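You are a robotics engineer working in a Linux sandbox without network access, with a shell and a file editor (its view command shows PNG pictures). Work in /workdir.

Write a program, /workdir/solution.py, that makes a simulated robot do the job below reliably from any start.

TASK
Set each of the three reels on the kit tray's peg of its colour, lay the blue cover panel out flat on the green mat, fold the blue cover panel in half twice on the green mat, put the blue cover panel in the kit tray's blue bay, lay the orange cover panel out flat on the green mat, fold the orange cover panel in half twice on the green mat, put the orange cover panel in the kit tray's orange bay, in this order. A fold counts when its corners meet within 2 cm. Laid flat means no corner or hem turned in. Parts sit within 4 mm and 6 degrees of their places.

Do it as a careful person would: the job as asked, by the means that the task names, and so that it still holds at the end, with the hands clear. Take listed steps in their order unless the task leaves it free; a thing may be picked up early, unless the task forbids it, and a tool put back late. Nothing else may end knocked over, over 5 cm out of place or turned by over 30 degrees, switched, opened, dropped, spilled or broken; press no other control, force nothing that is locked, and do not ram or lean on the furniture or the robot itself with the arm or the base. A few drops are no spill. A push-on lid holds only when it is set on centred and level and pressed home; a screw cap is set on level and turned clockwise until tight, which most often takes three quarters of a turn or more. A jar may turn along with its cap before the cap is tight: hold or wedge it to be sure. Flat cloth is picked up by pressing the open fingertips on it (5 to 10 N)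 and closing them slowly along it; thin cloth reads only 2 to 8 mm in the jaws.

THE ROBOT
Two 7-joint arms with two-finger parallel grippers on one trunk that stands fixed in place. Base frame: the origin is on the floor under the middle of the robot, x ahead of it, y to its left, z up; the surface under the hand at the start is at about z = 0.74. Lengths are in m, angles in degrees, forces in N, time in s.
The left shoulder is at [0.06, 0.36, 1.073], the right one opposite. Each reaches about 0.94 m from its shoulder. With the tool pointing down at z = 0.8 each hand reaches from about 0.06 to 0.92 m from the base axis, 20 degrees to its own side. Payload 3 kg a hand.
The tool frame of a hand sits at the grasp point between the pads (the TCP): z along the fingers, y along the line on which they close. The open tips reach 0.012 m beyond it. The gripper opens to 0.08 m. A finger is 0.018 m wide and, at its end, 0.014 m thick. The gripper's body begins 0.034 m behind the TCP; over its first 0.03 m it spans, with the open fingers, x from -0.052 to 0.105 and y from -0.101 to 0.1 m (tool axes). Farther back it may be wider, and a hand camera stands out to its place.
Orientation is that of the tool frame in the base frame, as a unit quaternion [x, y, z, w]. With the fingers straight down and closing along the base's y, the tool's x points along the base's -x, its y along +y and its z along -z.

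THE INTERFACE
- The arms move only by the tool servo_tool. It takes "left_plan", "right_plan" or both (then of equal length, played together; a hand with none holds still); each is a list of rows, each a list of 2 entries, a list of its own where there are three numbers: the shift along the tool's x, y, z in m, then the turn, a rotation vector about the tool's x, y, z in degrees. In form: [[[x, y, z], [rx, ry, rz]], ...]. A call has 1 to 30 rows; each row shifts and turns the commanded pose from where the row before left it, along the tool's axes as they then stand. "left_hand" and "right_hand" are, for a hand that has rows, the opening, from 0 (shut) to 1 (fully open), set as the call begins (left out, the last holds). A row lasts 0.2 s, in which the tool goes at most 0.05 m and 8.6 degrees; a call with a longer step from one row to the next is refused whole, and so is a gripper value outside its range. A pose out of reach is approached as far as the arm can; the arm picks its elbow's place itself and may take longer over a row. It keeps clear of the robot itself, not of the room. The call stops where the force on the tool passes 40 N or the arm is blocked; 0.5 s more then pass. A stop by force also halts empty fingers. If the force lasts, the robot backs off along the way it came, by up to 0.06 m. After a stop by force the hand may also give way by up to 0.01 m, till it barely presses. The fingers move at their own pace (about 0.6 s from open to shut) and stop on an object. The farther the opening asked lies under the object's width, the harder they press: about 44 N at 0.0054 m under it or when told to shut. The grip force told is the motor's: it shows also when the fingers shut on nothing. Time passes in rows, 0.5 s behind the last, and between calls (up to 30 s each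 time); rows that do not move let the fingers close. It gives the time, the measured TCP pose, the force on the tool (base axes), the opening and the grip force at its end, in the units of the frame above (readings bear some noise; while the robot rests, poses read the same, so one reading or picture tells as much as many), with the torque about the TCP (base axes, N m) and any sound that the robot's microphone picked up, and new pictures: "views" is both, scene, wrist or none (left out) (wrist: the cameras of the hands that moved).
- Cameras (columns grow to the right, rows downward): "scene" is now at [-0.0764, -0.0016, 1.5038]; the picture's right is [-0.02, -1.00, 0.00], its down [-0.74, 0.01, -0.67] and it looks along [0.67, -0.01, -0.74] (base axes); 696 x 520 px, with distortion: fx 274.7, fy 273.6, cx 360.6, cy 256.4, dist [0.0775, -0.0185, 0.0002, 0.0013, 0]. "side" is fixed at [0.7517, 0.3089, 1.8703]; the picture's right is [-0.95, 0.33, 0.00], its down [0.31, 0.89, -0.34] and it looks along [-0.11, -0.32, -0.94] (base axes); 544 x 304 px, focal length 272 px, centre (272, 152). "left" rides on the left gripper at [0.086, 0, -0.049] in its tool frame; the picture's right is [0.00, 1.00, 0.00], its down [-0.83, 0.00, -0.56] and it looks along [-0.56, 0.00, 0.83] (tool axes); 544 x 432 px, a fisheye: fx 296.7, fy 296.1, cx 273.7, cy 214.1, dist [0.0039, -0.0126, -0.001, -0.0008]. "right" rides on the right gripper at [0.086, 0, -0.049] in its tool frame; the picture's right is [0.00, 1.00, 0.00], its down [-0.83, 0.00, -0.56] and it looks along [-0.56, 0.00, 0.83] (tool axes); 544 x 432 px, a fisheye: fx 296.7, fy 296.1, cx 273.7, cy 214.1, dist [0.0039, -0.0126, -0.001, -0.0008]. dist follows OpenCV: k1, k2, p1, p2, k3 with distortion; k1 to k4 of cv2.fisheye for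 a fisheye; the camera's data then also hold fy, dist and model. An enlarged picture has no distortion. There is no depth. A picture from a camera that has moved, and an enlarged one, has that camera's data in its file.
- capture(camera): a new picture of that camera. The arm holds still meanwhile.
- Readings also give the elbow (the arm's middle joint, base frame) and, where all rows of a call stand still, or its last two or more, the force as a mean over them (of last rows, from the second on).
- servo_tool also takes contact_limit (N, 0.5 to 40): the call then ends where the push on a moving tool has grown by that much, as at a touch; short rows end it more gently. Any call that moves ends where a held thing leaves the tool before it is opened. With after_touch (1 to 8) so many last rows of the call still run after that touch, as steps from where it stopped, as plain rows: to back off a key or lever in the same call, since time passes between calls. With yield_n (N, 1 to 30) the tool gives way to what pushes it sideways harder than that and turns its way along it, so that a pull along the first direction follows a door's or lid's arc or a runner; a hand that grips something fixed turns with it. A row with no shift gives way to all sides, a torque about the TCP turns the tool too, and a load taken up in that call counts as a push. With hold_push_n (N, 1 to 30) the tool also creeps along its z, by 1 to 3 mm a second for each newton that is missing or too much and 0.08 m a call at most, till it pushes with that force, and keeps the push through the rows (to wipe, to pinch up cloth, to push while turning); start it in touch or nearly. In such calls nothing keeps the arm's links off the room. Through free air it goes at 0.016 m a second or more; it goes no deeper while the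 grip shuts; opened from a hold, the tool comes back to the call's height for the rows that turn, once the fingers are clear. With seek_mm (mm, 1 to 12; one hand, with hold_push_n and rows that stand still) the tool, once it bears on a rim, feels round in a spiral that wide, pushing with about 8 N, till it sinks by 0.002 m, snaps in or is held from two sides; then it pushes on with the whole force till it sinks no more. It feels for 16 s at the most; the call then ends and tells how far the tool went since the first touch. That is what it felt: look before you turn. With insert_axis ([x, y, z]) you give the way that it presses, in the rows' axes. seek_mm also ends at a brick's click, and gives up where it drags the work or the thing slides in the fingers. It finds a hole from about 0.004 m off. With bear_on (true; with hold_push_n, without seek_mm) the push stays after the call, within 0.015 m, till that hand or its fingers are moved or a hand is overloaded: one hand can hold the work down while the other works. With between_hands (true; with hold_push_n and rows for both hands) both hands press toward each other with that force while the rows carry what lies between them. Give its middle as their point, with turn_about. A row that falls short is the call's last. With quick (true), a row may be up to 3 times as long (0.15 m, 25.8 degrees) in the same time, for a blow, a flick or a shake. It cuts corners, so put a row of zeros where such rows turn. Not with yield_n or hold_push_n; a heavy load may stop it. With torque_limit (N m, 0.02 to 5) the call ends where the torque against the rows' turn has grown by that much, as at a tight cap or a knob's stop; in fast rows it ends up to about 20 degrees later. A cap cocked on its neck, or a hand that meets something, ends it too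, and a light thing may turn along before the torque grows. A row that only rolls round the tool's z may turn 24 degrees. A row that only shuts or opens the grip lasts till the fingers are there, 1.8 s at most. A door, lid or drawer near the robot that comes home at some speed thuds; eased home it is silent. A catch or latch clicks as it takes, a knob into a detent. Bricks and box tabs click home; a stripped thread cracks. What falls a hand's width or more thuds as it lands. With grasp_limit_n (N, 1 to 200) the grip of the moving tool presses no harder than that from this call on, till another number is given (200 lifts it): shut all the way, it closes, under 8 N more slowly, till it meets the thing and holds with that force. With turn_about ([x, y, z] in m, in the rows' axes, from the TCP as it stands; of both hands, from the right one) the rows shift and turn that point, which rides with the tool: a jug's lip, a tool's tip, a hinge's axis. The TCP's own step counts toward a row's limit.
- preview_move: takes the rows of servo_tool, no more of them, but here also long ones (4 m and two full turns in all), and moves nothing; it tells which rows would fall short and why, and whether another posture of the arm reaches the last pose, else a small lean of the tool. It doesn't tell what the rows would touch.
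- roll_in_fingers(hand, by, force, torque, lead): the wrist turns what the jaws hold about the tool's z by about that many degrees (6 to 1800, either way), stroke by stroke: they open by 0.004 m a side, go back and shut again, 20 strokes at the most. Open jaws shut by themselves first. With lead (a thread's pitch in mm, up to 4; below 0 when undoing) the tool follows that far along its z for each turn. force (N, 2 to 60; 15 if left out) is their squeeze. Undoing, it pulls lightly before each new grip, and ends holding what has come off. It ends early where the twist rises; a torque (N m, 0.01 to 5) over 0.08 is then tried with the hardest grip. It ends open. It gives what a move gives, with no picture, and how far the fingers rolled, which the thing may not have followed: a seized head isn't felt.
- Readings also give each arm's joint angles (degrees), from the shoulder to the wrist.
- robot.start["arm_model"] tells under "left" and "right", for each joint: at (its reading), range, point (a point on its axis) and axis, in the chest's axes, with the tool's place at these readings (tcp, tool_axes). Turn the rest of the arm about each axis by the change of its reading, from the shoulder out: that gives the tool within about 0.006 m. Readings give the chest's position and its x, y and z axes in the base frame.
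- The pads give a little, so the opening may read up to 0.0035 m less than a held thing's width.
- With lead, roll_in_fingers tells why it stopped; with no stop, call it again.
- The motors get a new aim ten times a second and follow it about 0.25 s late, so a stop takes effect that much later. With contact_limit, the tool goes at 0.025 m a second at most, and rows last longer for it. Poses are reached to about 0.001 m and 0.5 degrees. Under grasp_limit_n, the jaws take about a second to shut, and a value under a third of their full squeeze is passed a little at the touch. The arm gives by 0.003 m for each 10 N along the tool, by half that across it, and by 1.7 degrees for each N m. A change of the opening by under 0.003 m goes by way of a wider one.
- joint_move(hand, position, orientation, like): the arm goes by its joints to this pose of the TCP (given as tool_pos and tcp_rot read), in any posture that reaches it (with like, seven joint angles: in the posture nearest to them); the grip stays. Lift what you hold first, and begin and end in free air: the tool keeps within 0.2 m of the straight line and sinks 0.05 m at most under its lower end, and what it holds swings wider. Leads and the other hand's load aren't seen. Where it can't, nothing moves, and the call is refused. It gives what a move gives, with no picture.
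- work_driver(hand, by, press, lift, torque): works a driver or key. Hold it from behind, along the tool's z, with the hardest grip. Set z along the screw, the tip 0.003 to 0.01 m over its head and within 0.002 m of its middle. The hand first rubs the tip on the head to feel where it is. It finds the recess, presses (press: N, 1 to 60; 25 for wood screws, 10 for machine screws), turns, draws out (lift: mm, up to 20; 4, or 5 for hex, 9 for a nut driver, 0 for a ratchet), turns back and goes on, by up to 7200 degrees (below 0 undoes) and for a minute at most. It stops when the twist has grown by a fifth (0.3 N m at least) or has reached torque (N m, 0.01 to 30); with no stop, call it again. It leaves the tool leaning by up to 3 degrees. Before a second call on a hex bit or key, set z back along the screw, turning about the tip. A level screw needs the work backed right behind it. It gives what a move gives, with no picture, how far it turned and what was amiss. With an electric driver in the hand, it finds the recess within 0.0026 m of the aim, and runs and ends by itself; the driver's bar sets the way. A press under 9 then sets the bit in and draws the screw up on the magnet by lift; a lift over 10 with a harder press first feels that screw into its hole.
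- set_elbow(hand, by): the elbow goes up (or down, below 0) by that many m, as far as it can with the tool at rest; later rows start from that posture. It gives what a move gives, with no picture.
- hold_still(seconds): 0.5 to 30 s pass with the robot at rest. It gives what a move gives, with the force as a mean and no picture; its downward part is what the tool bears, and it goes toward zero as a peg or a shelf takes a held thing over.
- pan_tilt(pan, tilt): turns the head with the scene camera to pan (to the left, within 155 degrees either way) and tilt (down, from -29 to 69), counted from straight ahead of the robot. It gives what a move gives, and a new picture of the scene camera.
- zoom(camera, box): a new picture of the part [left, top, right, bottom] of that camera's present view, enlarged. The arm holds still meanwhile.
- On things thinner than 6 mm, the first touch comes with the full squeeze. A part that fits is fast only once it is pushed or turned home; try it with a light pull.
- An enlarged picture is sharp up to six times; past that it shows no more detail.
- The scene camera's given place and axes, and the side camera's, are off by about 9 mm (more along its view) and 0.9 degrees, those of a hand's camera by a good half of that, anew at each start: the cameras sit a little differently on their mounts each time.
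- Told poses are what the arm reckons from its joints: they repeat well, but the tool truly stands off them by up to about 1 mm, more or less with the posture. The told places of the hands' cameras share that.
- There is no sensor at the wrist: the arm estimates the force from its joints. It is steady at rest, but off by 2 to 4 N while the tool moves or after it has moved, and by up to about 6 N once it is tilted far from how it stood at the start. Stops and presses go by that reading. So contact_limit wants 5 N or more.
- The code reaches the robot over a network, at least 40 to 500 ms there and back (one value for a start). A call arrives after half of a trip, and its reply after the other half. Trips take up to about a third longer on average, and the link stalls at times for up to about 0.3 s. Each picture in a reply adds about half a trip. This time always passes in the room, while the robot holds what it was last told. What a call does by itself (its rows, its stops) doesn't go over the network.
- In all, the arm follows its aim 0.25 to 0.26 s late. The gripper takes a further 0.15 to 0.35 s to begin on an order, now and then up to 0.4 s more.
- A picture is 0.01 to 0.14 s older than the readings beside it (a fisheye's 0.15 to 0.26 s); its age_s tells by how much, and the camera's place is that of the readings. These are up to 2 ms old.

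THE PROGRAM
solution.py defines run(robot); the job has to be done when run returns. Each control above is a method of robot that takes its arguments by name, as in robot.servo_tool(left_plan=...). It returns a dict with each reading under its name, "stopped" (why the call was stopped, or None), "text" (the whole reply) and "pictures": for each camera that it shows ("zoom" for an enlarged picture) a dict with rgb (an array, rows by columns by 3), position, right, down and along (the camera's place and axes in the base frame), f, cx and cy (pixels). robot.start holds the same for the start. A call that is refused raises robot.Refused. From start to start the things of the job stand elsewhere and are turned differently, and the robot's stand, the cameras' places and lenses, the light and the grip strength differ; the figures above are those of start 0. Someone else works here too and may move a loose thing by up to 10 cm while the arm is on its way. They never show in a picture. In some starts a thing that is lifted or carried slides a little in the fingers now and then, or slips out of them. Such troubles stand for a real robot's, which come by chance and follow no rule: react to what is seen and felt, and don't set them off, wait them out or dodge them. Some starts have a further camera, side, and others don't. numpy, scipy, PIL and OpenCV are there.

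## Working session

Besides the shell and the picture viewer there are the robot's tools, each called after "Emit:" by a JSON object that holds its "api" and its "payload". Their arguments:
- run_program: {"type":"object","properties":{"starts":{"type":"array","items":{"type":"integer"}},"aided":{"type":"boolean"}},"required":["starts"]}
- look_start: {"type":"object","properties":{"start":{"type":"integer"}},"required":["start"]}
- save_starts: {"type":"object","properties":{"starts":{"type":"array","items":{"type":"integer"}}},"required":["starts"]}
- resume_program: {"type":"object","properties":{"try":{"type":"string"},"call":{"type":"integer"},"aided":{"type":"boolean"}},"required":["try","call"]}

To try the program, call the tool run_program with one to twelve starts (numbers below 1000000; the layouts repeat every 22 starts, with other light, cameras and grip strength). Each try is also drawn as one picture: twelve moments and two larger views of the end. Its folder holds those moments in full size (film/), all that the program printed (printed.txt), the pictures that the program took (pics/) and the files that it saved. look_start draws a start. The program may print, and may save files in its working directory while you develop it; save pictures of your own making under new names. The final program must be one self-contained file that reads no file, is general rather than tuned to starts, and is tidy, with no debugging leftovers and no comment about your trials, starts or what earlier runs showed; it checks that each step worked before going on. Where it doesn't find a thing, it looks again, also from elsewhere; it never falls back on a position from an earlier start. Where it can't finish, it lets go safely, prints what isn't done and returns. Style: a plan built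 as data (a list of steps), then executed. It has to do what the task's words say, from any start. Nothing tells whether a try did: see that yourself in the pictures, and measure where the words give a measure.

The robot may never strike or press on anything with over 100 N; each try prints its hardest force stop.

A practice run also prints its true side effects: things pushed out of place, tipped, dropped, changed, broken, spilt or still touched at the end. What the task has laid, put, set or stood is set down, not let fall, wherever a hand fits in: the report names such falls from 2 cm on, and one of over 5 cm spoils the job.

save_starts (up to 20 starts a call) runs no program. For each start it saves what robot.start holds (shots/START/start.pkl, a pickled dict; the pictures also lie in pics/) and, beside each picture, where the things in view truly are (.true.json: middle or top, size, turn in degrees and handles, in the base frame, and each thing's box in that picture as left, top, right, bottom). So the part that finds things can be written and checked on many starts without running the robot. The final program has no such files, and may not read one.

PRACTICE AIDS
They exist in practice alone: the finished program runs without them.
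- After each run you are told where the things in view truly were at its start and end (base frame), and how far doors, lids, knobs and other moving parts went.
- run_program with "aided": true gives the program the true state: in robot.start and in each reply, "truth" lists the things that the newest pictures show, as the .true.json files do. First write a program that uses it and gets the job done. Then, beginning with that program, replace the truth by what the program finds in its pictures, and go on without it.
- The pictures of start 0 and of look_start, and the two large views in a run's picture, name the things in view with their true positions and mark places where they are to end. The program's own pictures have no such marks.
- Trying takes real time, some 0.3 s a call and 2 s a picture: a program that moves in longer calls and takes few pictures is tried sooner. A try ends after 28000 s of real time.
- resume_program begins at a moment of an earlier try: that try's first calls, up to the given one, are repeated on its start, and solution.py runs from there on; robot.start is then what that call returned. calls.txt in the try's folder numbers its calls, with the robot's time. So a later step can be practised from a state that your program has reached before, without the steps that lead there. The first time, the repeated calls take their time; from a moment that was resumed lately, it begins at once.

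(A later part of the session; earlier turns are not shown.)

```bash
cd /workdir; cat dev/z1.py dev/hook.py dev/num.py dev/build.sh dev/ta.sh
```

```text
def tell(*a): trace('>>',*a)
def bay(colour):
    """corners in the bay's frame: x along the pegs, y outward from the bay's middle"""
    C,t=own(colour); b=DEV['bench']; s=np.sign(BAY_AT[colour])
    L=b.tray.local(C[:,:2]); return ' '.join(mm([l[0],l[1]*s-0.1155,c[2]-.744]) for l,c in zip(L,C))
def _scooped(r,b,at):
    b.eyes.camera('right'); tell('scooped',hands(),state(DEV['colour'])[2:])
after('scoop',_scooped)
after('stow',lambda r,b,c: tell('stowed',state(c)[2:9],bay(c),state(c)[-6:]))
after('fold_again',lambda r,b,c: tell('fold2',state(c)[2:]))
after('fold_once',lambda r,b,c: tell('fold1',state(c)[2:]))
_mv=Arms.move
def _mv2(self,goals,**k):
    _mv(self,goals,**k)
    if _sys._getframe(2).f_code.co_name=='stow':
        w=mm([self.width(h) for h in HANDS])
        if k.get('rest')==2: DEV['bench'].eyes.camera('scene'); C=own(DEV['colour'])[0]; tell('hang w',w,mm(self.at('right')[2]-C[:,2]),state(DEV['colour'])[2:9],joints())
        if k.get('rest')==1: DEV['bench'].eyes.camera('right'); tell('laid w',w,state(DEV['colour'])[2:9],joints())
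Arms.move=_mv2
VARIANTS=[dict(limit=200,depth=0.038),dict(limit=6,depth=0.038),dict(limit=200,depth=0.030),dict(limit=6,depth=0.046)]
def run(robot):
    bench=Bench(robot); N=DEV['N']=number(robot); DEV['topple']={0:'black',1:'blue',2:'orange',6:'black',12:'blue',21:'black'}.get(N)
    for name,action,args in make_plan():
        if action is lay_flat:
            DEV['colour']=args[0]; V=ORDER.index(N)+2*(args[0]=='orange')
            TUNE.update(VARIANTS[V%4]); TUNE.update([dict(clamp=0.005,end=0.012),dict(clamp=0.010,end=0.014)][V//2%2 if args[0]=='blue' else (V//4)%2])
            tell('VARIANT',args[0],{k:TUNE[k] for k in('limit','depth','clamp')})
        ok=carry_out(bench,name,action,args,1 if action in(fold_again,) else 2 if action is lay_flat else 4 if action is set_reel else 2)
        if not ok and 'reel' not in name: break
    bench.arms.park(); bench.eyes.head(*bench.table); trace('END',state('blue'),'|',state('orange'))
ORDER=[0,1,2,4,9,6,10,12,13,16,19,21]
def reel(c): t=TR.get({'black':'elastic reel'}.get(c,c+' thread reel')); return mm(np.array(t['centre'])-[*DEV['bench'].mat,.74]) if t else ''
_mount=mount_reel
def mount_reel(bench,colour):
    if DEV.get('topple')==colour:
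        DEV['topple']=None; a=bench.arms; xy=bench.reels[colour]; things=bench.obstacles(without=colour); r,h=REELS[colour]
        g=max((pose(xy,bench.floor(xy)+h-0.006,heading(xy-SHOULDER['right'])+180+s,50) for s in (0,-20,-40,-60,-80)),key=lambda q:min(clearance(q,things),.02))
        g=take_reel(bench,'right',colour,g); d=pose(g,bench.floor(xy)+r+0.012,g[3]-DEV['N']*7%60,-25)
        a.go('right',raised(g,.09),raised(d,.09),d); bench.let_go(['right']); bench.picked.clear(); raise Trouble('toppled')
    _mount(bench,colour)
_grasp=grasp_reel
def grasp_reel(bench,hand,colour,grip):
    if grip[4]<0: tell('lying at',reel(colour),'grip',mm(grip[:3]-[*bench.mat,.74]),grip[3:].round())
    return _grasp(bench,hand,colour,grip)
after('stand_reel',lambda r,b,v,c,xy: (b.eyes.camera('right'),tell('stood',c,reel(c))))


# ---------------- dev hook ----------------
import pickle as _pk, sys as _sys, time as _time
TR={}; LOG=[]; DEV=dict(colour='blue',n=0,t0=_time.time(),bench=None,f=open('trace.txt','w'))
def trace(*a): print(f"[{DEV['n']} t{DEV['bench'].arms.state['time_s']:.0f} w{_time.time()-DEV['t0']:.0f}]",*a,file=DEV['f'],flush=True)
def mm(v): return ','.join(f'{x*1000:.0f}' for x in np.ravel(v))
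_call=Arms.call
def _call2(self,control,**k):
    try: r=_call(self,control,**k)
    except Trouble as e: trace('REFUSED',control,k.get('hand'),str(e)[-60:]); raise
    DEV['n']+=1
    if control=='servo_tool': DEV['text']=r.get('text','')
    for t in r.get('truth') or []: TR[t['name']]=t
    if DEV['bench'] and DEV['bench'].mat is not None and 'right_elbow' in r:
        DEV['ew']=min(DEV.get('ew',9),r['right_elbow'][1]-DEV['bench'].mat[1]+0.62); DEV['ez']=min(DEV.get('ez',9),r['right_elbow'][2])
    if control=='joint_move': trace('jm',k['hand'][0],np.round(r[k['hand']+'_joint angles']).astype(int).tolist(),r[k['hand']+'_elbow'],'err',mm(np.array(k['position'])-r[k['hand']+'_tool_pos']))
    if control=='set_elbow': trace('elbow',k['hand'],f"{k['by']:.2f}",r[k['hand']+'_elbow'])
    who=[f.f_code.co_name for f,_ in __import__('traceback').walk_stack(_sys._getframe())]
    who=[w for w in who if w not in('wrapped','call','play','glide','move','go','wait','_call2','camera','head','above','<lambda>','<genexpr>')][:3]
    if r.get('stopped') and 'feel' not in who: trace('STOP',who[0],r['stopped'][11:80],hands())
    elif 'short' in r.get('text','') : trace('SHORT',who[0],r['text'][max(0,r['text'].index('short')-80):][:200].replace(chr(10),' '))
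    if 'hold_push_n' in k and 'slide' in who: trace('slid',hands())
    if control in('capture','zoom'):
        p=dict(list(r['pictures'].values())[0]); f=f"my_{DEV['n']:03d}_{who[0]}.png"; cv2.imwrite(f,p.pop('rgb')[...,::-1]); b=DEV['bench']
        LOG.append(dict(n=DEV['n'],tag=who,file=f,cam=k['camera'],pic=p,truth=r.get('truth'),errors=b.eyes.errors,mat=b.mat,state={k:v for k,v in self.state.items() if k.endswith(('_pos','_rot','_width'))}))
        _pk.dump(LOG,open('log.pkl','wb'))
    return r
Arms.call=_call2
_init=Bench.__init__
def _init2(self,robot): _init(self,robot); DEV['bench']=self
Bench.__init__=_init2
def own(colour):
    t=TR.get(colour+' cover panel'); return (np.array(t['own_corners']),t) if t else (None,None)
def state(colour,yaw=0):
    C,t=own(colour)
    if C is None: return ''
    b=DEV['bench']; D=np.linalg.norm(C[:,None]-C[None],axis=2); top=f"top{t['top_z']*1000-742:.0f}"
    if D.max()<0.09:
        m=C.mean(0); return f"Q MAX {D.max()*1000:.0f} "+' '.join(mm([*turned(c[:2]-m[:2],-yaw),c[2]-0.742]) for c in C)+' '+top
    if D[0,1]<0.07 and D[2,3]<0.07:
        if colour=='orange': C=C[[2,3,0,1]]
        u=heading(C[2]-C[1]); return f"H near {mm(turned((C[0]-C[1])[:2],-u))} far {mm(turned((C[3]-C[2])[:2],-u))} ang {u:.1f} {top}"
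    return f"F open {t['lies_open']} "+' '.join(mm(c-[*b.mat,0.742]) for c in C)+f" {top}"
def after(name,fn,owner=None):
    old=getattr(owner,name) if owner else globals()[name]
    def wrapped(*a,**k):
        try: r=old(*a,**k)
        except Trouble as e: trace(name,'TROUBLE',e,hands()); raise
        fn(r,*a,**k); return r
    setattr(owner,name,wrapped) if owner else globals().__setitem__(name,wrapped)
def sh(s): b=DEV['bench']; return f"@{mm(s.middle-b.mat)} yaw {s.yaw:.1f} size {mm(s.size)} area {s.area/PANEL.prod():.3f}"
def hands(): a=DEV['bench'].arms; return ' '.join(f"{h[0]}:{mm(a.at(h)[:3]-[*DEV['bench'].mat,.742])} y{a.at(h)[3]:.0f} r{reach(h,a.at(h)):.2f} F{a.push(h):.0f} w{a.width(h)*1000:.1f}" for h in HANDS if a.at(h)[2]<0.9)
after('see_panel',lambda r,b,c,*a,**k: trace('see',c,sh(r),'diag',mm(np.linalg.norm(r.corners[:2]-r.corners[2:],axis=1)),'|',state(c)))
def _above(r,b,c,xy,hint):
    trace('above',c,sh(r),'|',state(c,r.yaw if hint==0 else hint))
after('see_from_above',_above)
after('press',lambda r,*a,**k: trace('press',hands(),'j6',[round(DEV['bench'].arms.state[h+'_joint angles'][5]) for h in a[1]]))
after('pinch',lambda r,*a,**k: trace('pinch',hands()))
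def _peeled(r,b,holds,*a):
    for hd in holds: b.eyes.camera(hd)
    trace('peel',hands(),'|',rel(DEV['colour'],list(holds.values())[0].edge,list(holds.values())[0].inward))
def rel(colour,o,yaw):
    C,t=own(colour); return '' if C is None else ' '.join(mm([*turned(c[:2]-o[:2],-yaw),c[2]-.742]) for c in C)
after('peel',_peeled)
after('draw_onto_mat',lambda r,*a: trace('lifted'))
after('slide',lambda r,b,s,g,t,*a,**k: trace('slide',r,'to',mm(g-b.mat),f'{t:.0f}'))
after('take_reel',lambda r,b,h,c,g: trace('take',c,hands()))
after('mount_reel',lambda r,b,c: trace('mounted',c))
after('shift_tray',lambda r,b,g: trace('tray',mm(b.tray.middle-b.mat),f'{b.tray.yaw:.0f} goal',mm(g.middle-b.mat),f'{g.yaw:.0f}'))
after('best_stroke',lambda r,b,g: trace('stroke',mm(r[1]),f'turn {r[0][-1].yaw-r[0][0].yaw:.0f}'))
def _done(r,b,name,*a): trace('==',name,r,f"elbow-wall {DEV.pop('ew',0):.2f} elbowz {DEV.pop('ez',0):.2f}")
after('carry_out',_done)

_move=Arms.move
def _move2(self,goals,**k):
    try: _move(self,goals,**k)
    except Trouble as e: trace('MOVE',e,hands(),DEV['text'][:420].replace(chr(10),' '),[(self.state[h+'_joint angles'],self.state[h+'_elbow']) for h in goals]); raise
Arms.move=_move2


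START = {0.4726: 0, 0.5902: 1, 0.4973: 2, 0.604: 3, 0.4666: 4, 0.6206: 5, 0.5028: 6, 0.6357: 7, 0.4763: 8, 0.6134: 9, 0.6061: 10, 0.5906: 11, 0.6506: 12, 0.5061: 13, 0.5463: 14, 0.5122: 15, 0.5319: 16, 0.507: 17, 0.6659: 18, 0.591: 19, 0.5177: 20, 0.5416: 21, 0.5139: 22, 0.4993: 23, 0.6409: 40, 0.5927: 62, 0.5776: 84, 0.5211: 106, 0.5643: 128, 0.5245: 150, 0.6151: 172, 0.6556: 194, 0.5004: 216, 0.5286: 238, 0.554: 260}
def number(robot): return START.get(robot.start['left_tool_pos'][0],0)
def joints(): a=DEV['bench'].arms; return ' '.join(f"{h[0]}{np.round(a.state[h+'_joint angles']).astype(int).tolist()}".replace(' ','') for h in HANDS)
def shot(bench,hands_,tag):
    for hd in hands_: bench.eyes.camera(hd)
    tell(tag,hands(),'|',rel(DEV['colour'],np.array([bench.table[0,0],bench.mat[1]]),0))
_shut=shut_on
def shut_on(bench,holds,spot,jaws):
    if len(holds)==2: tell('risen',joints())
    _shut(bench,holds,spot,jaws)
    if len(holds)==2: shot(bench,['left'],'shut')
_pinch=pinch
def pinch(bench,touches,*a):
    before=own(DEV['colour'])[0]; _pinch(bench,touches,*a)
    bench.eyes.camera('left'); C,t=own(DEV['colour'])
    tell('gather',' '.join(mm(d[:2]) for d in C-before),'top',mm(t['top_z']-.742))
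after('take_hem',lambda r,b,h,o: tell('overhangs',mm(list(o.values()))))
#!/bin/bash
# build.sh [extra dev files...]   (none: the final program)
cd /workdir; cat src/[a-z]_*.py "$@" > solution.py; python3 -m py_compile solution.py && python3 -m pyflakes solution.py 2>/dev/null | head; wc -l solution.py
#!/bin/bash
# ta.sh run pattern [width]: trace lines of all starts of a run
cd /workdir; for f in $(ls -v runs/${1}_start*/trace.txt); do echo "== $(dirname $f | sed 's/.*start//')"; grep -E "$2" $f | sed -E 's/^\[[0-9]+ t[0-9]+ w[0-9]+\] (>> )?//; s/ y-?[0-9]+ r0/ r0/g; s/above (blue|orange) @[^|]*\|//' | cut -c1-${3:-170}; done
```

```bash
cd /workdir && grep -h "==" runs/075_start19/trace.txt | cut -c1-90; dev/ta.sh 075 'stroke|tray |STOP shift' 130
```

```text
[11 t20 w36] == find the mat True elbow-wall 0.00 elbowz 0.00
[26 t46 w83] == set reel 1 of 3 on its peg True elbow-wall 0.30 elbowz 1.26
[41 t68 w128] == set reel 2 of 3 on its peg True elbow-wall 0.30 elbowz 1.14
[67 t108 w196] == set reel 3 of 3 on its peg True elbow-wall 0.29 elbowz 1.11
[81 t133 w250] == make room for the blue panel True elbow-wall 0.23 elbowz 1.32
[135 t231 w506] == lay the blue panel out flat on the mat True elbow-wall 0.30 elbowz 1.18
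[154 t269 w624] == fold the blue panel in half True elbow-wall 0.30 elbowz 1.20
[177 t313 w796] == fold the blue panel in half again True elbow-wall 0.15 elbowz 1.15
[179 t316 w801] == bring the blue bay within reach True elbow-wall 0.30 elbowz 1.40
[213 t377 w1015] == put the blue panel in its bay True elbow-wall 0.27 elbowz 1.30
[239 t422 w1092] == make room for the orange panel True elbow-wall 0.24 elbowz 1.21
[258 t459 w1154] == lay the orange panel out flat on the mat True elbow-wall 0.30 elbowz 1
[276 t495 w1212] == fold the orange panel in half True elbow-wall 0.30 elbowz 1.21
[299 t539 w1309] == fold the orange panel in half again True elbow-wall 0.14 elbowz 1.14
[301 t541 w1312] == bring the orange bay within reach True elbow-wall 0.30 elbowz 1.40
[335 t601 w1534] == put the orange panel in its bay True elbow-wall 0.28 elbowz 1.30
[361 t641 w1634] == put the tray back True elbow-wall 0.30 elbowz 1.22
== 0
stroke 116,115 turn -113
tray 68,-372 7 goal 60,-410 -106
stroke 0,204 turn -41
tray 78,-356 -33 goal 80,-390 -74
stroke -116,-115 turn -41
tray 103,-384 -74 goal 100,-380 -74
stroke -116,-115 turn -16
tray -19,-352 -90 goal -20,-350 -90
stroke 0,204 turn 180
tray -17,-363 90 goal -20,-360 90
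stroke 0,204 turn 30
tray 71,-384 120 goal 68,-406 120
== put the tray back True elbow-wall 0.17 elbowz 1.33
== 1
stroke 116,-115 turn 2
tray 142,-363 -98 goal 140,-360 -98
== 2
stroke 0,204 turn -150
STOP shift_tray row 30 (right hand): the force on the tool passed its limit at 55 N ( r:261,-188,30 r0.68 F-3 w10.1
tray 195,-384 -20 goal 120,-420 -82
stroke -116,-115 turn -62
tray 124,-421 -81 goal 120,-420 -82
== 4
stroke 0,-204 turn 157
STOP shift_tray row 9 (right hand): the force on the tool passed its limit at 40 N (t r:275,-227,37 r0.72 F2 w3.3
tray 133,-377 130 goal 80,-360 -90
stroke 0,-204 turn 140
tray 81,-362 -90 goal 80,-360 -90
stroke 0,-204 turn -180
tray 81,-363 90 goal 80,-360 90
stroke 0,-204 turn 23
tray 122,-393 111 goal 122,-400 113
== put the tray back True elbow-wall 0.24 elbowz 1.16
== 6
== 9
stroke 116,-115 turn 42
tray 64,-362 -91 goal 60,-360 -90
stroke -116,-115 turn 90
tray 84,-389 -11 goal 60,-360 90
stroke 0,204 turn 50
tray 26,-381 25 goal 60,-360 90
stroke 116,-115 turn 65
tray 25,-366 83 goal 40,-380 90
stroke 116,-115 turn 7
tray 30,-362 85 goal 40,-370 90
stroke 116,-115 turn 5
tray 33,-357 87 goal 40,-360 90
stroke 0,-204 turn 141
shift_tray TROUBLE a move was stopped in row 5 (right hand): the held thing left the tool; the commanded pose is now the measured 
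stroke -116,-115 turn 20
tray 135,-334 -142 goal 158,-333 228
stroke -116,115 turn 10
tray 163,-330 -134 goal 158,-333 228
== put the tray back True elbow-wall 0.24 elbowz 1.15
== 10
stroke 116,115 turn 89
tray 114,-327 175 goal 100,-330 -90
stroke 0,-204 turn 79
tray 129,-414 -115 goal 140,-380 -106
stroke 116,-115 turn 9
tray 124,-419 -108 goal 120,-410 -106
stroke 0,-204 turn 18
tray -21,-276 -94 goal -20,-260 -90
stroke 116,-115 turn 184
tray -54,-286 69 goal -20,-330 90
stroke 0,-204 turn 13
tray 4,-342 79 goal 0,-350 82
stroke -116,-115 turn 3
tray 4,-349 81 goal 0,-350 82
stroke 116,115 turn 9
tray -20,-263 89 goal -20,-260 90
stroke -116,-115 turn 3
tray 106,-291 91 goal 106,-291 92
== put the tray back True elbow-wall 0.29 elbowz 1.14
== 12
stroke -116,-115 turn 7
tray 59,-274 -91 goal 60,-270 -90
stroke 116,-115 turn 181
tray 59,-330 90 goal 60,-330 90
== 13
stroke 0,204 turn 85
STOP shift_tray row 11 (right hand): the force on the tool passed its limit at 40 N ( r:220,-249,31 r0.66 F-2 w8.3
tray 47,-366 290 goal 60,-370 90
stroke 0,204 turn 80
tray -33,-364 349 goal 40,-370 90
stroke 0,204 turn 55
STOP shift_tray row 13 (right hand): the force on the tool passed its limit at 42 N ( r:-151,-190,30 r0.34 F-2 w10.4
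tray -87,-385 18 goal 0,-400 98
stroke 116,-115 turn 80
tray -34,-388 81 goal 0,-420 98
stroke 116,-115 turn 17
tray -15,-379 91 goal 0,-390 98
stroke 0,-204 turn 7
tray -0,-377 94 goal 0,-390 98
stroke 116,115 turn 4
tray 1,-394 97 goal 0,-390 98
stroke 0,-204 turn 91
tray -56,-363 166 goal 52,-376 280
stroke 0,-204 turn 57
STOP shift_tray row 13 (right hand): the force on the tool passed its limit at 44 N ( r:-139,-189,32 r0.35 F-3 w10.4
tray -75,-385 198 goal 52,-376 280
stroke -116,115 turn 82
tray 27,-357 269 goal 52,-376 280
stroke -116,115 turn 11
tray 29,-359 269 goal 52,-376 280
stroke 0,204 turn 11
shift_tray TROUBLE the tray is not to be seen 
== put the tray back False elbow-wall 0.20 elbowz 1.22
== 16
stroke 116,-115 turn 8
tray 95,-376 -97 goal 80,-360 -90
stroke 0,-204 turn 7
tray 82,-376 -94 goal 80,-360 -90
stroke -116,-115 turn 4
tray 76,-367 -93 goal 80,-360 -90
stroke 0,-204 turn -177
STOP shift_tray row 29 (right hand): the force on the tool passed its limit at 62 N ( r:219,-188,29 r0.68 F-4 w13.7
tray 156,-391 172 goal 80,-360 90
stroke 0,-204 turn -74
STOP shift_tray row 15 (right hand): the force on the tool passed its limit at 52 N ( r:250,-192,31 r0.70 F-4 w9.6
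tray 173,-382 157 goal 60,-380 98
stroke 116,115 turn -59
tray 84,-343 113 goal 60,-380 98
stroke 116,115 turn -15
tray 82,-348 112 goal 60,-380 98
stroke 116,115 turn -14
tray 81,-352 110 goal 60,-380 98
stroke 116,115 turn -12
tray 77,-355 109 goal 60,-380 98
stroke 116,115 turn -11
tray 77,-357 109 goal 60,-380 98
stroke 116,115 turn -11
tray 75,-358 108 goal 60,-380 98
stroke 116,115 turn -10
tray 75,-358 108 goal 60,-380 98
stroke 116,115 turn -10
tray 75,-360 107 goal 60,-380 98
== 19
stroke -116,-115 turn -106
tray 5,-333 -90 goal 0,-330 -90
stroke 0,204 turn 90
tray -3,-334 -1 goal 0,-330 90
stroke 116,-115 turn 91
tray -2,-332 90 goal 0,-330 90
stroke 116,-115 turn -37
tray 41,-331 53 goal 79,-321 15
stroke 0,204 turn -38
tray 85,-324 16 goal 79,-321 15
== put the tray back True elbow-wall 0.30 elbowz 1.22
== 21
stroke 0,-204 turn 7
tray 83,-364 -90 goal 80,-360 -90
stroke 0,204 turn 180
STOP shift_tray row 30 (right hand): the force on the tool passed its limit at 55 N ( r:-55,-188,31 r0.42 F-2 w13.2
tray 90,-396 2 goal 80,-360 90
stroke 116,115 turn 88
tray 36,-394 78 goal 60,-370 90
stroke 0,-204 turn 12
tray 44,-373 86 goal 40,-390 90
stroke 0,-204 turn 177
STOP shift_tray row 30 (right hand): the force on the tool passed its limit at 45 N ( r:-0,-188,31 r0.47 F-3 w12.9
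shift_tray TROUBLE a move was stopped in row 5 (right hand): the held thing left the tool; the commanded pose is now the measured 
stroke -116,115 turn 65
tray 153,-370 -106 goal 165,-391 263
stroke 116,-115 turn 9
tray 169,-395 -98 goal 165,-391 263
== put the tray back True elbow-wall 0.19 elbowz 1.17
```

```bash
cd /workdir && for s in 1 6 2; do echo == $s; grep -E "MOVE|REFUSED|risen" -B2 runs/075_start$s/trace.txt | cut -c1-620 | tail -8; done; cat dev/ik.py | head -40
```

```text
== 1
[130 t209 w507] REFUSED joint_move left joint_move was refused: it found no way there; nothing moved
--
[146 t244 w638] >> fold1 near -5,10 far -5,0 ang 1.8 top11
[146 t244 w638] == fold the blue panel in half True elbow-wall 0.34 elbowz 1.24
[147 t245 w639] REFUSED joint_move right joint_move was refused: it found no way there; nothing moved
[149 t252 w646] jm l [-52, 36, 83, 158, -90, 28, 21] [0.2431, 0.461, 1.324] err -0,0,0
[151 t256 w659] SHORT _move2 ached as far as the arm can: row 1 (row 1: the arm would meet the robot's body; short by 0.004 m and 1.0 degrees) right_tool_pos: [0.2659, -0.1281, 0.7494] right_tcp_rot: [0.695, -0.685, 0.059, -0.211
[151 t256 w659] MOVE the left hand fell short of [ 2.88e-01  1.80e-02  7.78e-01 -9.00e+01 -1.30e+01 -2.20e+01] l:-189,156,8 y-87 r0.39 F-0 w79.8 r:-175,7,7 y88 r0.31 F-3 w79.8 time_s: 256.0 left_tool_pos: [0.2521, 0.0208, 0.7499] left_tcp_rot: [0.688, 0.691, 0.057, 0.213] left_ft_force: [0.0, 2.4, -0.1] left_moment: [-0.29, 0.05, -0.09] left_gripper_width: 0.0798 left_grasp_force: 0.0 left_joint angles: [-13.8, 48.4, 59.8, 152.2, -126.2, 49.4, 62.5] left_elbow: [0.3331, 0.3543, 1.2521] left hand out of reach, approached as far as the arm can: row 1 (row 1: the arm would meet the robot's bo [([-13.8, 48.4, 59.8, 1
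== 6
[100 t162 w277] MOVE a move was stopped in row 14 (right hand): the held thing left the tool; the commanded pose is now the measured one r:200,-226,147 y87 r0.59 F2 w0.0 time_s: 161.6 left_tool_pos: [0.4799, 0.5496, 1.1499] left_tcp_rot: [0.383, 0.924, -0.001, 0.0] left_ft_force: [-0.3, -1.9, -0.2] left_moment: [0.15, 0.02, -0.1] left_gripper_width: 0.08 left_grasp_force: 0.1 left_joint angles: [-23.4, -17.6, -1.0, 126.0, -0.2, 71.7, -69.3] left_elbow: [0.044, 0.354, 1.3991] right_tool_pos: [0.6396, -0.2604, 0.8892] right_tcp_rot: [-0.688, 0.726, -0.001, 0.004] right_ft_force: [0.0,  [([11.9, 21.1, -2.1, 119.2, 1
--
[163 t266 w645] >> fold1 near -5,8 far -5,-1 ang 1.8 top13
[163 t266 w645] == fold the blue panel in half True elbow-wall 0.29 elbowz 1.25
[164 t267 w647] REFUSED joint_move right joint_move was refused: it found no way there; nothing moved
[166 t273 w654] jm l [-57, 36, 85, 160, -90, 28, 20] [0.233, 0.4731, 1.3262] err -0,-0,-0
[167 t274 w656] SHORT _move2 r as the arm can: row 1 (row 1: the arm can't take that pose from this posture; short by 0.013 m and 2.0 degrees) left joints allow a turn about the tool's z of: [240.0, -90.0] right joints allow a tu
[167 t274 w656] MOVE the left hand fell short of [ 2.52e-01  3.30e-02  7.49e-01 -9.00e+01 -1.30e+01 -2.20e+01] l:-135,106,106 y-88 r0.38 F1 w80.0 r:-125,-122,115 y88 r0.33 F4 w80.0 time_s: 273.8 left_tool_pos: [0.3038, 0.0719, 0.8478] left_tcp_rot: [0.692, 0.705, -0.004, 0.155] left_ft_force: [0.6, 0.6, 1.1] left_moment: [-0.14, -0.02, -0.16] left_gripper_width: 0.08 left_grasp_force: 0.1 left_joint angles: [-50.0, 34.7, 81.5, 159.1, -98.2, 28.2, 30.0] left_elbow: [0.245, 0.4529, 1.326] right_tool_pos: [0.3139, -0.1558, 0.857] right_tcp_rot: [-0.694, 0.705, 0.014, 0.146] right_ft_force: [0.5, 0 [([-50.0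, 34.7, 81
== 2
[49 t75 w144] take orange r:265,-77,43 y208 r0.73 F-1 w35.1
[50 t78 w151] SHORT _move2  reach, approached as far as the arm can: row 12 (row 12: the arm is stretched; short by 0.001 m and 5.0 degrees) right joints allow a turn about the tool's z of: [290.0, -40.0] chest position: [-0.00
[50 t78 w151] MOVE the right hand fell short of [ 7.05000e-01 -1.20000e-02  7.70000e-01  1.93942e+02 -2.50000e+01
import pickle,sys,numpy as np
sys.path.insert(0,'/workdir/dev')
import glob
ns={}
exec(''.join(open(f).read() for f in sorted(glob.glob('/workdir/src/[a-z]_*.py'))),ns); globals().update(ns)
S=pickle.load(open('/workdir/shots/0/start.pkl','rb')); M=S['arm_model']; CH=np.array(S['chest position'])
def fk(hand,j):
    m=M[hand]; R=np.eye(3); t=CH.copy(); pts=[]; axs=[]
    for a,p,d in zip(m['axis'],m['point'],np.radians(np.array(j)-m['at'])):
        pts.append(R@p+t); axs.append(R@a); r=Rotation.from_rotvec(np.array(a)*d).as_matrix(); t=t+R@(p-r@p); R=R@r
    return R@m['tcp']+t,R@np.array(m['tool_axes']).T,np.array(pts),np.array(axs)
def swivel(hand,P):
    s,e,w=P[0],P[3],P[4]; u=unit(w-s); side=unit(np.cross(u,(0,0,1))); up=np.cross(side,u)
    return -SIDE[hand]*math.degrees(math.atan2((e-s)@side,(e-s)@up))
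def ik(hand,q,sw,j0=None):
    out=heading(q[:2]-SHOULDER[hand]); lo,hi=np.array(M[hand]['range']).T
    if j0 is None: j0=[-SIDE[hand]*out-sw,10+sw/2,sw,130,-sw/2,50,-SIDE[hand]*(out-wrap(q[3],easy_yaw(hand,q)))]
    def f(j):
        p,R,P,A=fk(hand,j); return [*(p-q[:3])*300,*(attitude(q).inv()*Rotation.from_matrix(R)).as_rotvec(degrees=True),0.3*(swivel(hand,P)-sw)]
    r=least_squares(f,np.clip(j0,lo+1,hi-1),bounds=(lo,hi)); return r.x,r.cost
def show(hand,q,sw):
    j,c=ik(hand,q,sw); p,R,P,A=fk(hand,j); return f"{hand[0]} sw{sw} {np.round(j).astype(int).tolist()} elbow {np.round(P[3],2).tolist()} wrist {np.round(P[4],2).tolist()}"+(f' COST {c:.1f}' if c>0.05 else '')
if __name__=='__main__':
    for j,h in (([52,6,-5,149,-36,19,84],'left'),([102,35,-48,145,138,16,-166],'right'),([74,28,-14,156,16,-25,-46],'left')):
        p,R,P,A=fk(h,j); print(np.round(p,3),np.round(P[3],3),round(swivel(h,P)))
    for mx in (0.44,0.49,0.59):
        print('hem, mat_x',mx)
        for hand,y in (('right',-0.0965),('left',0.035)):
            hold=Hold(np.array([mx-0.19,y]),0,-90*SIDE[hand],-13,TABLE_Z)
            for sw in (-40,-20,0,20,40,60): print(show(hand,hold.pose(-0.022,-0.019,22,0.08),sw))
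    print('pinch')
    for mx,my in ((0.44,-0.035),(0.49,0.015)):
        for sw in (-20,0,20,40,60): print(show('left',pose((mx-0.122,my),0.756,0,-8),sw))
```

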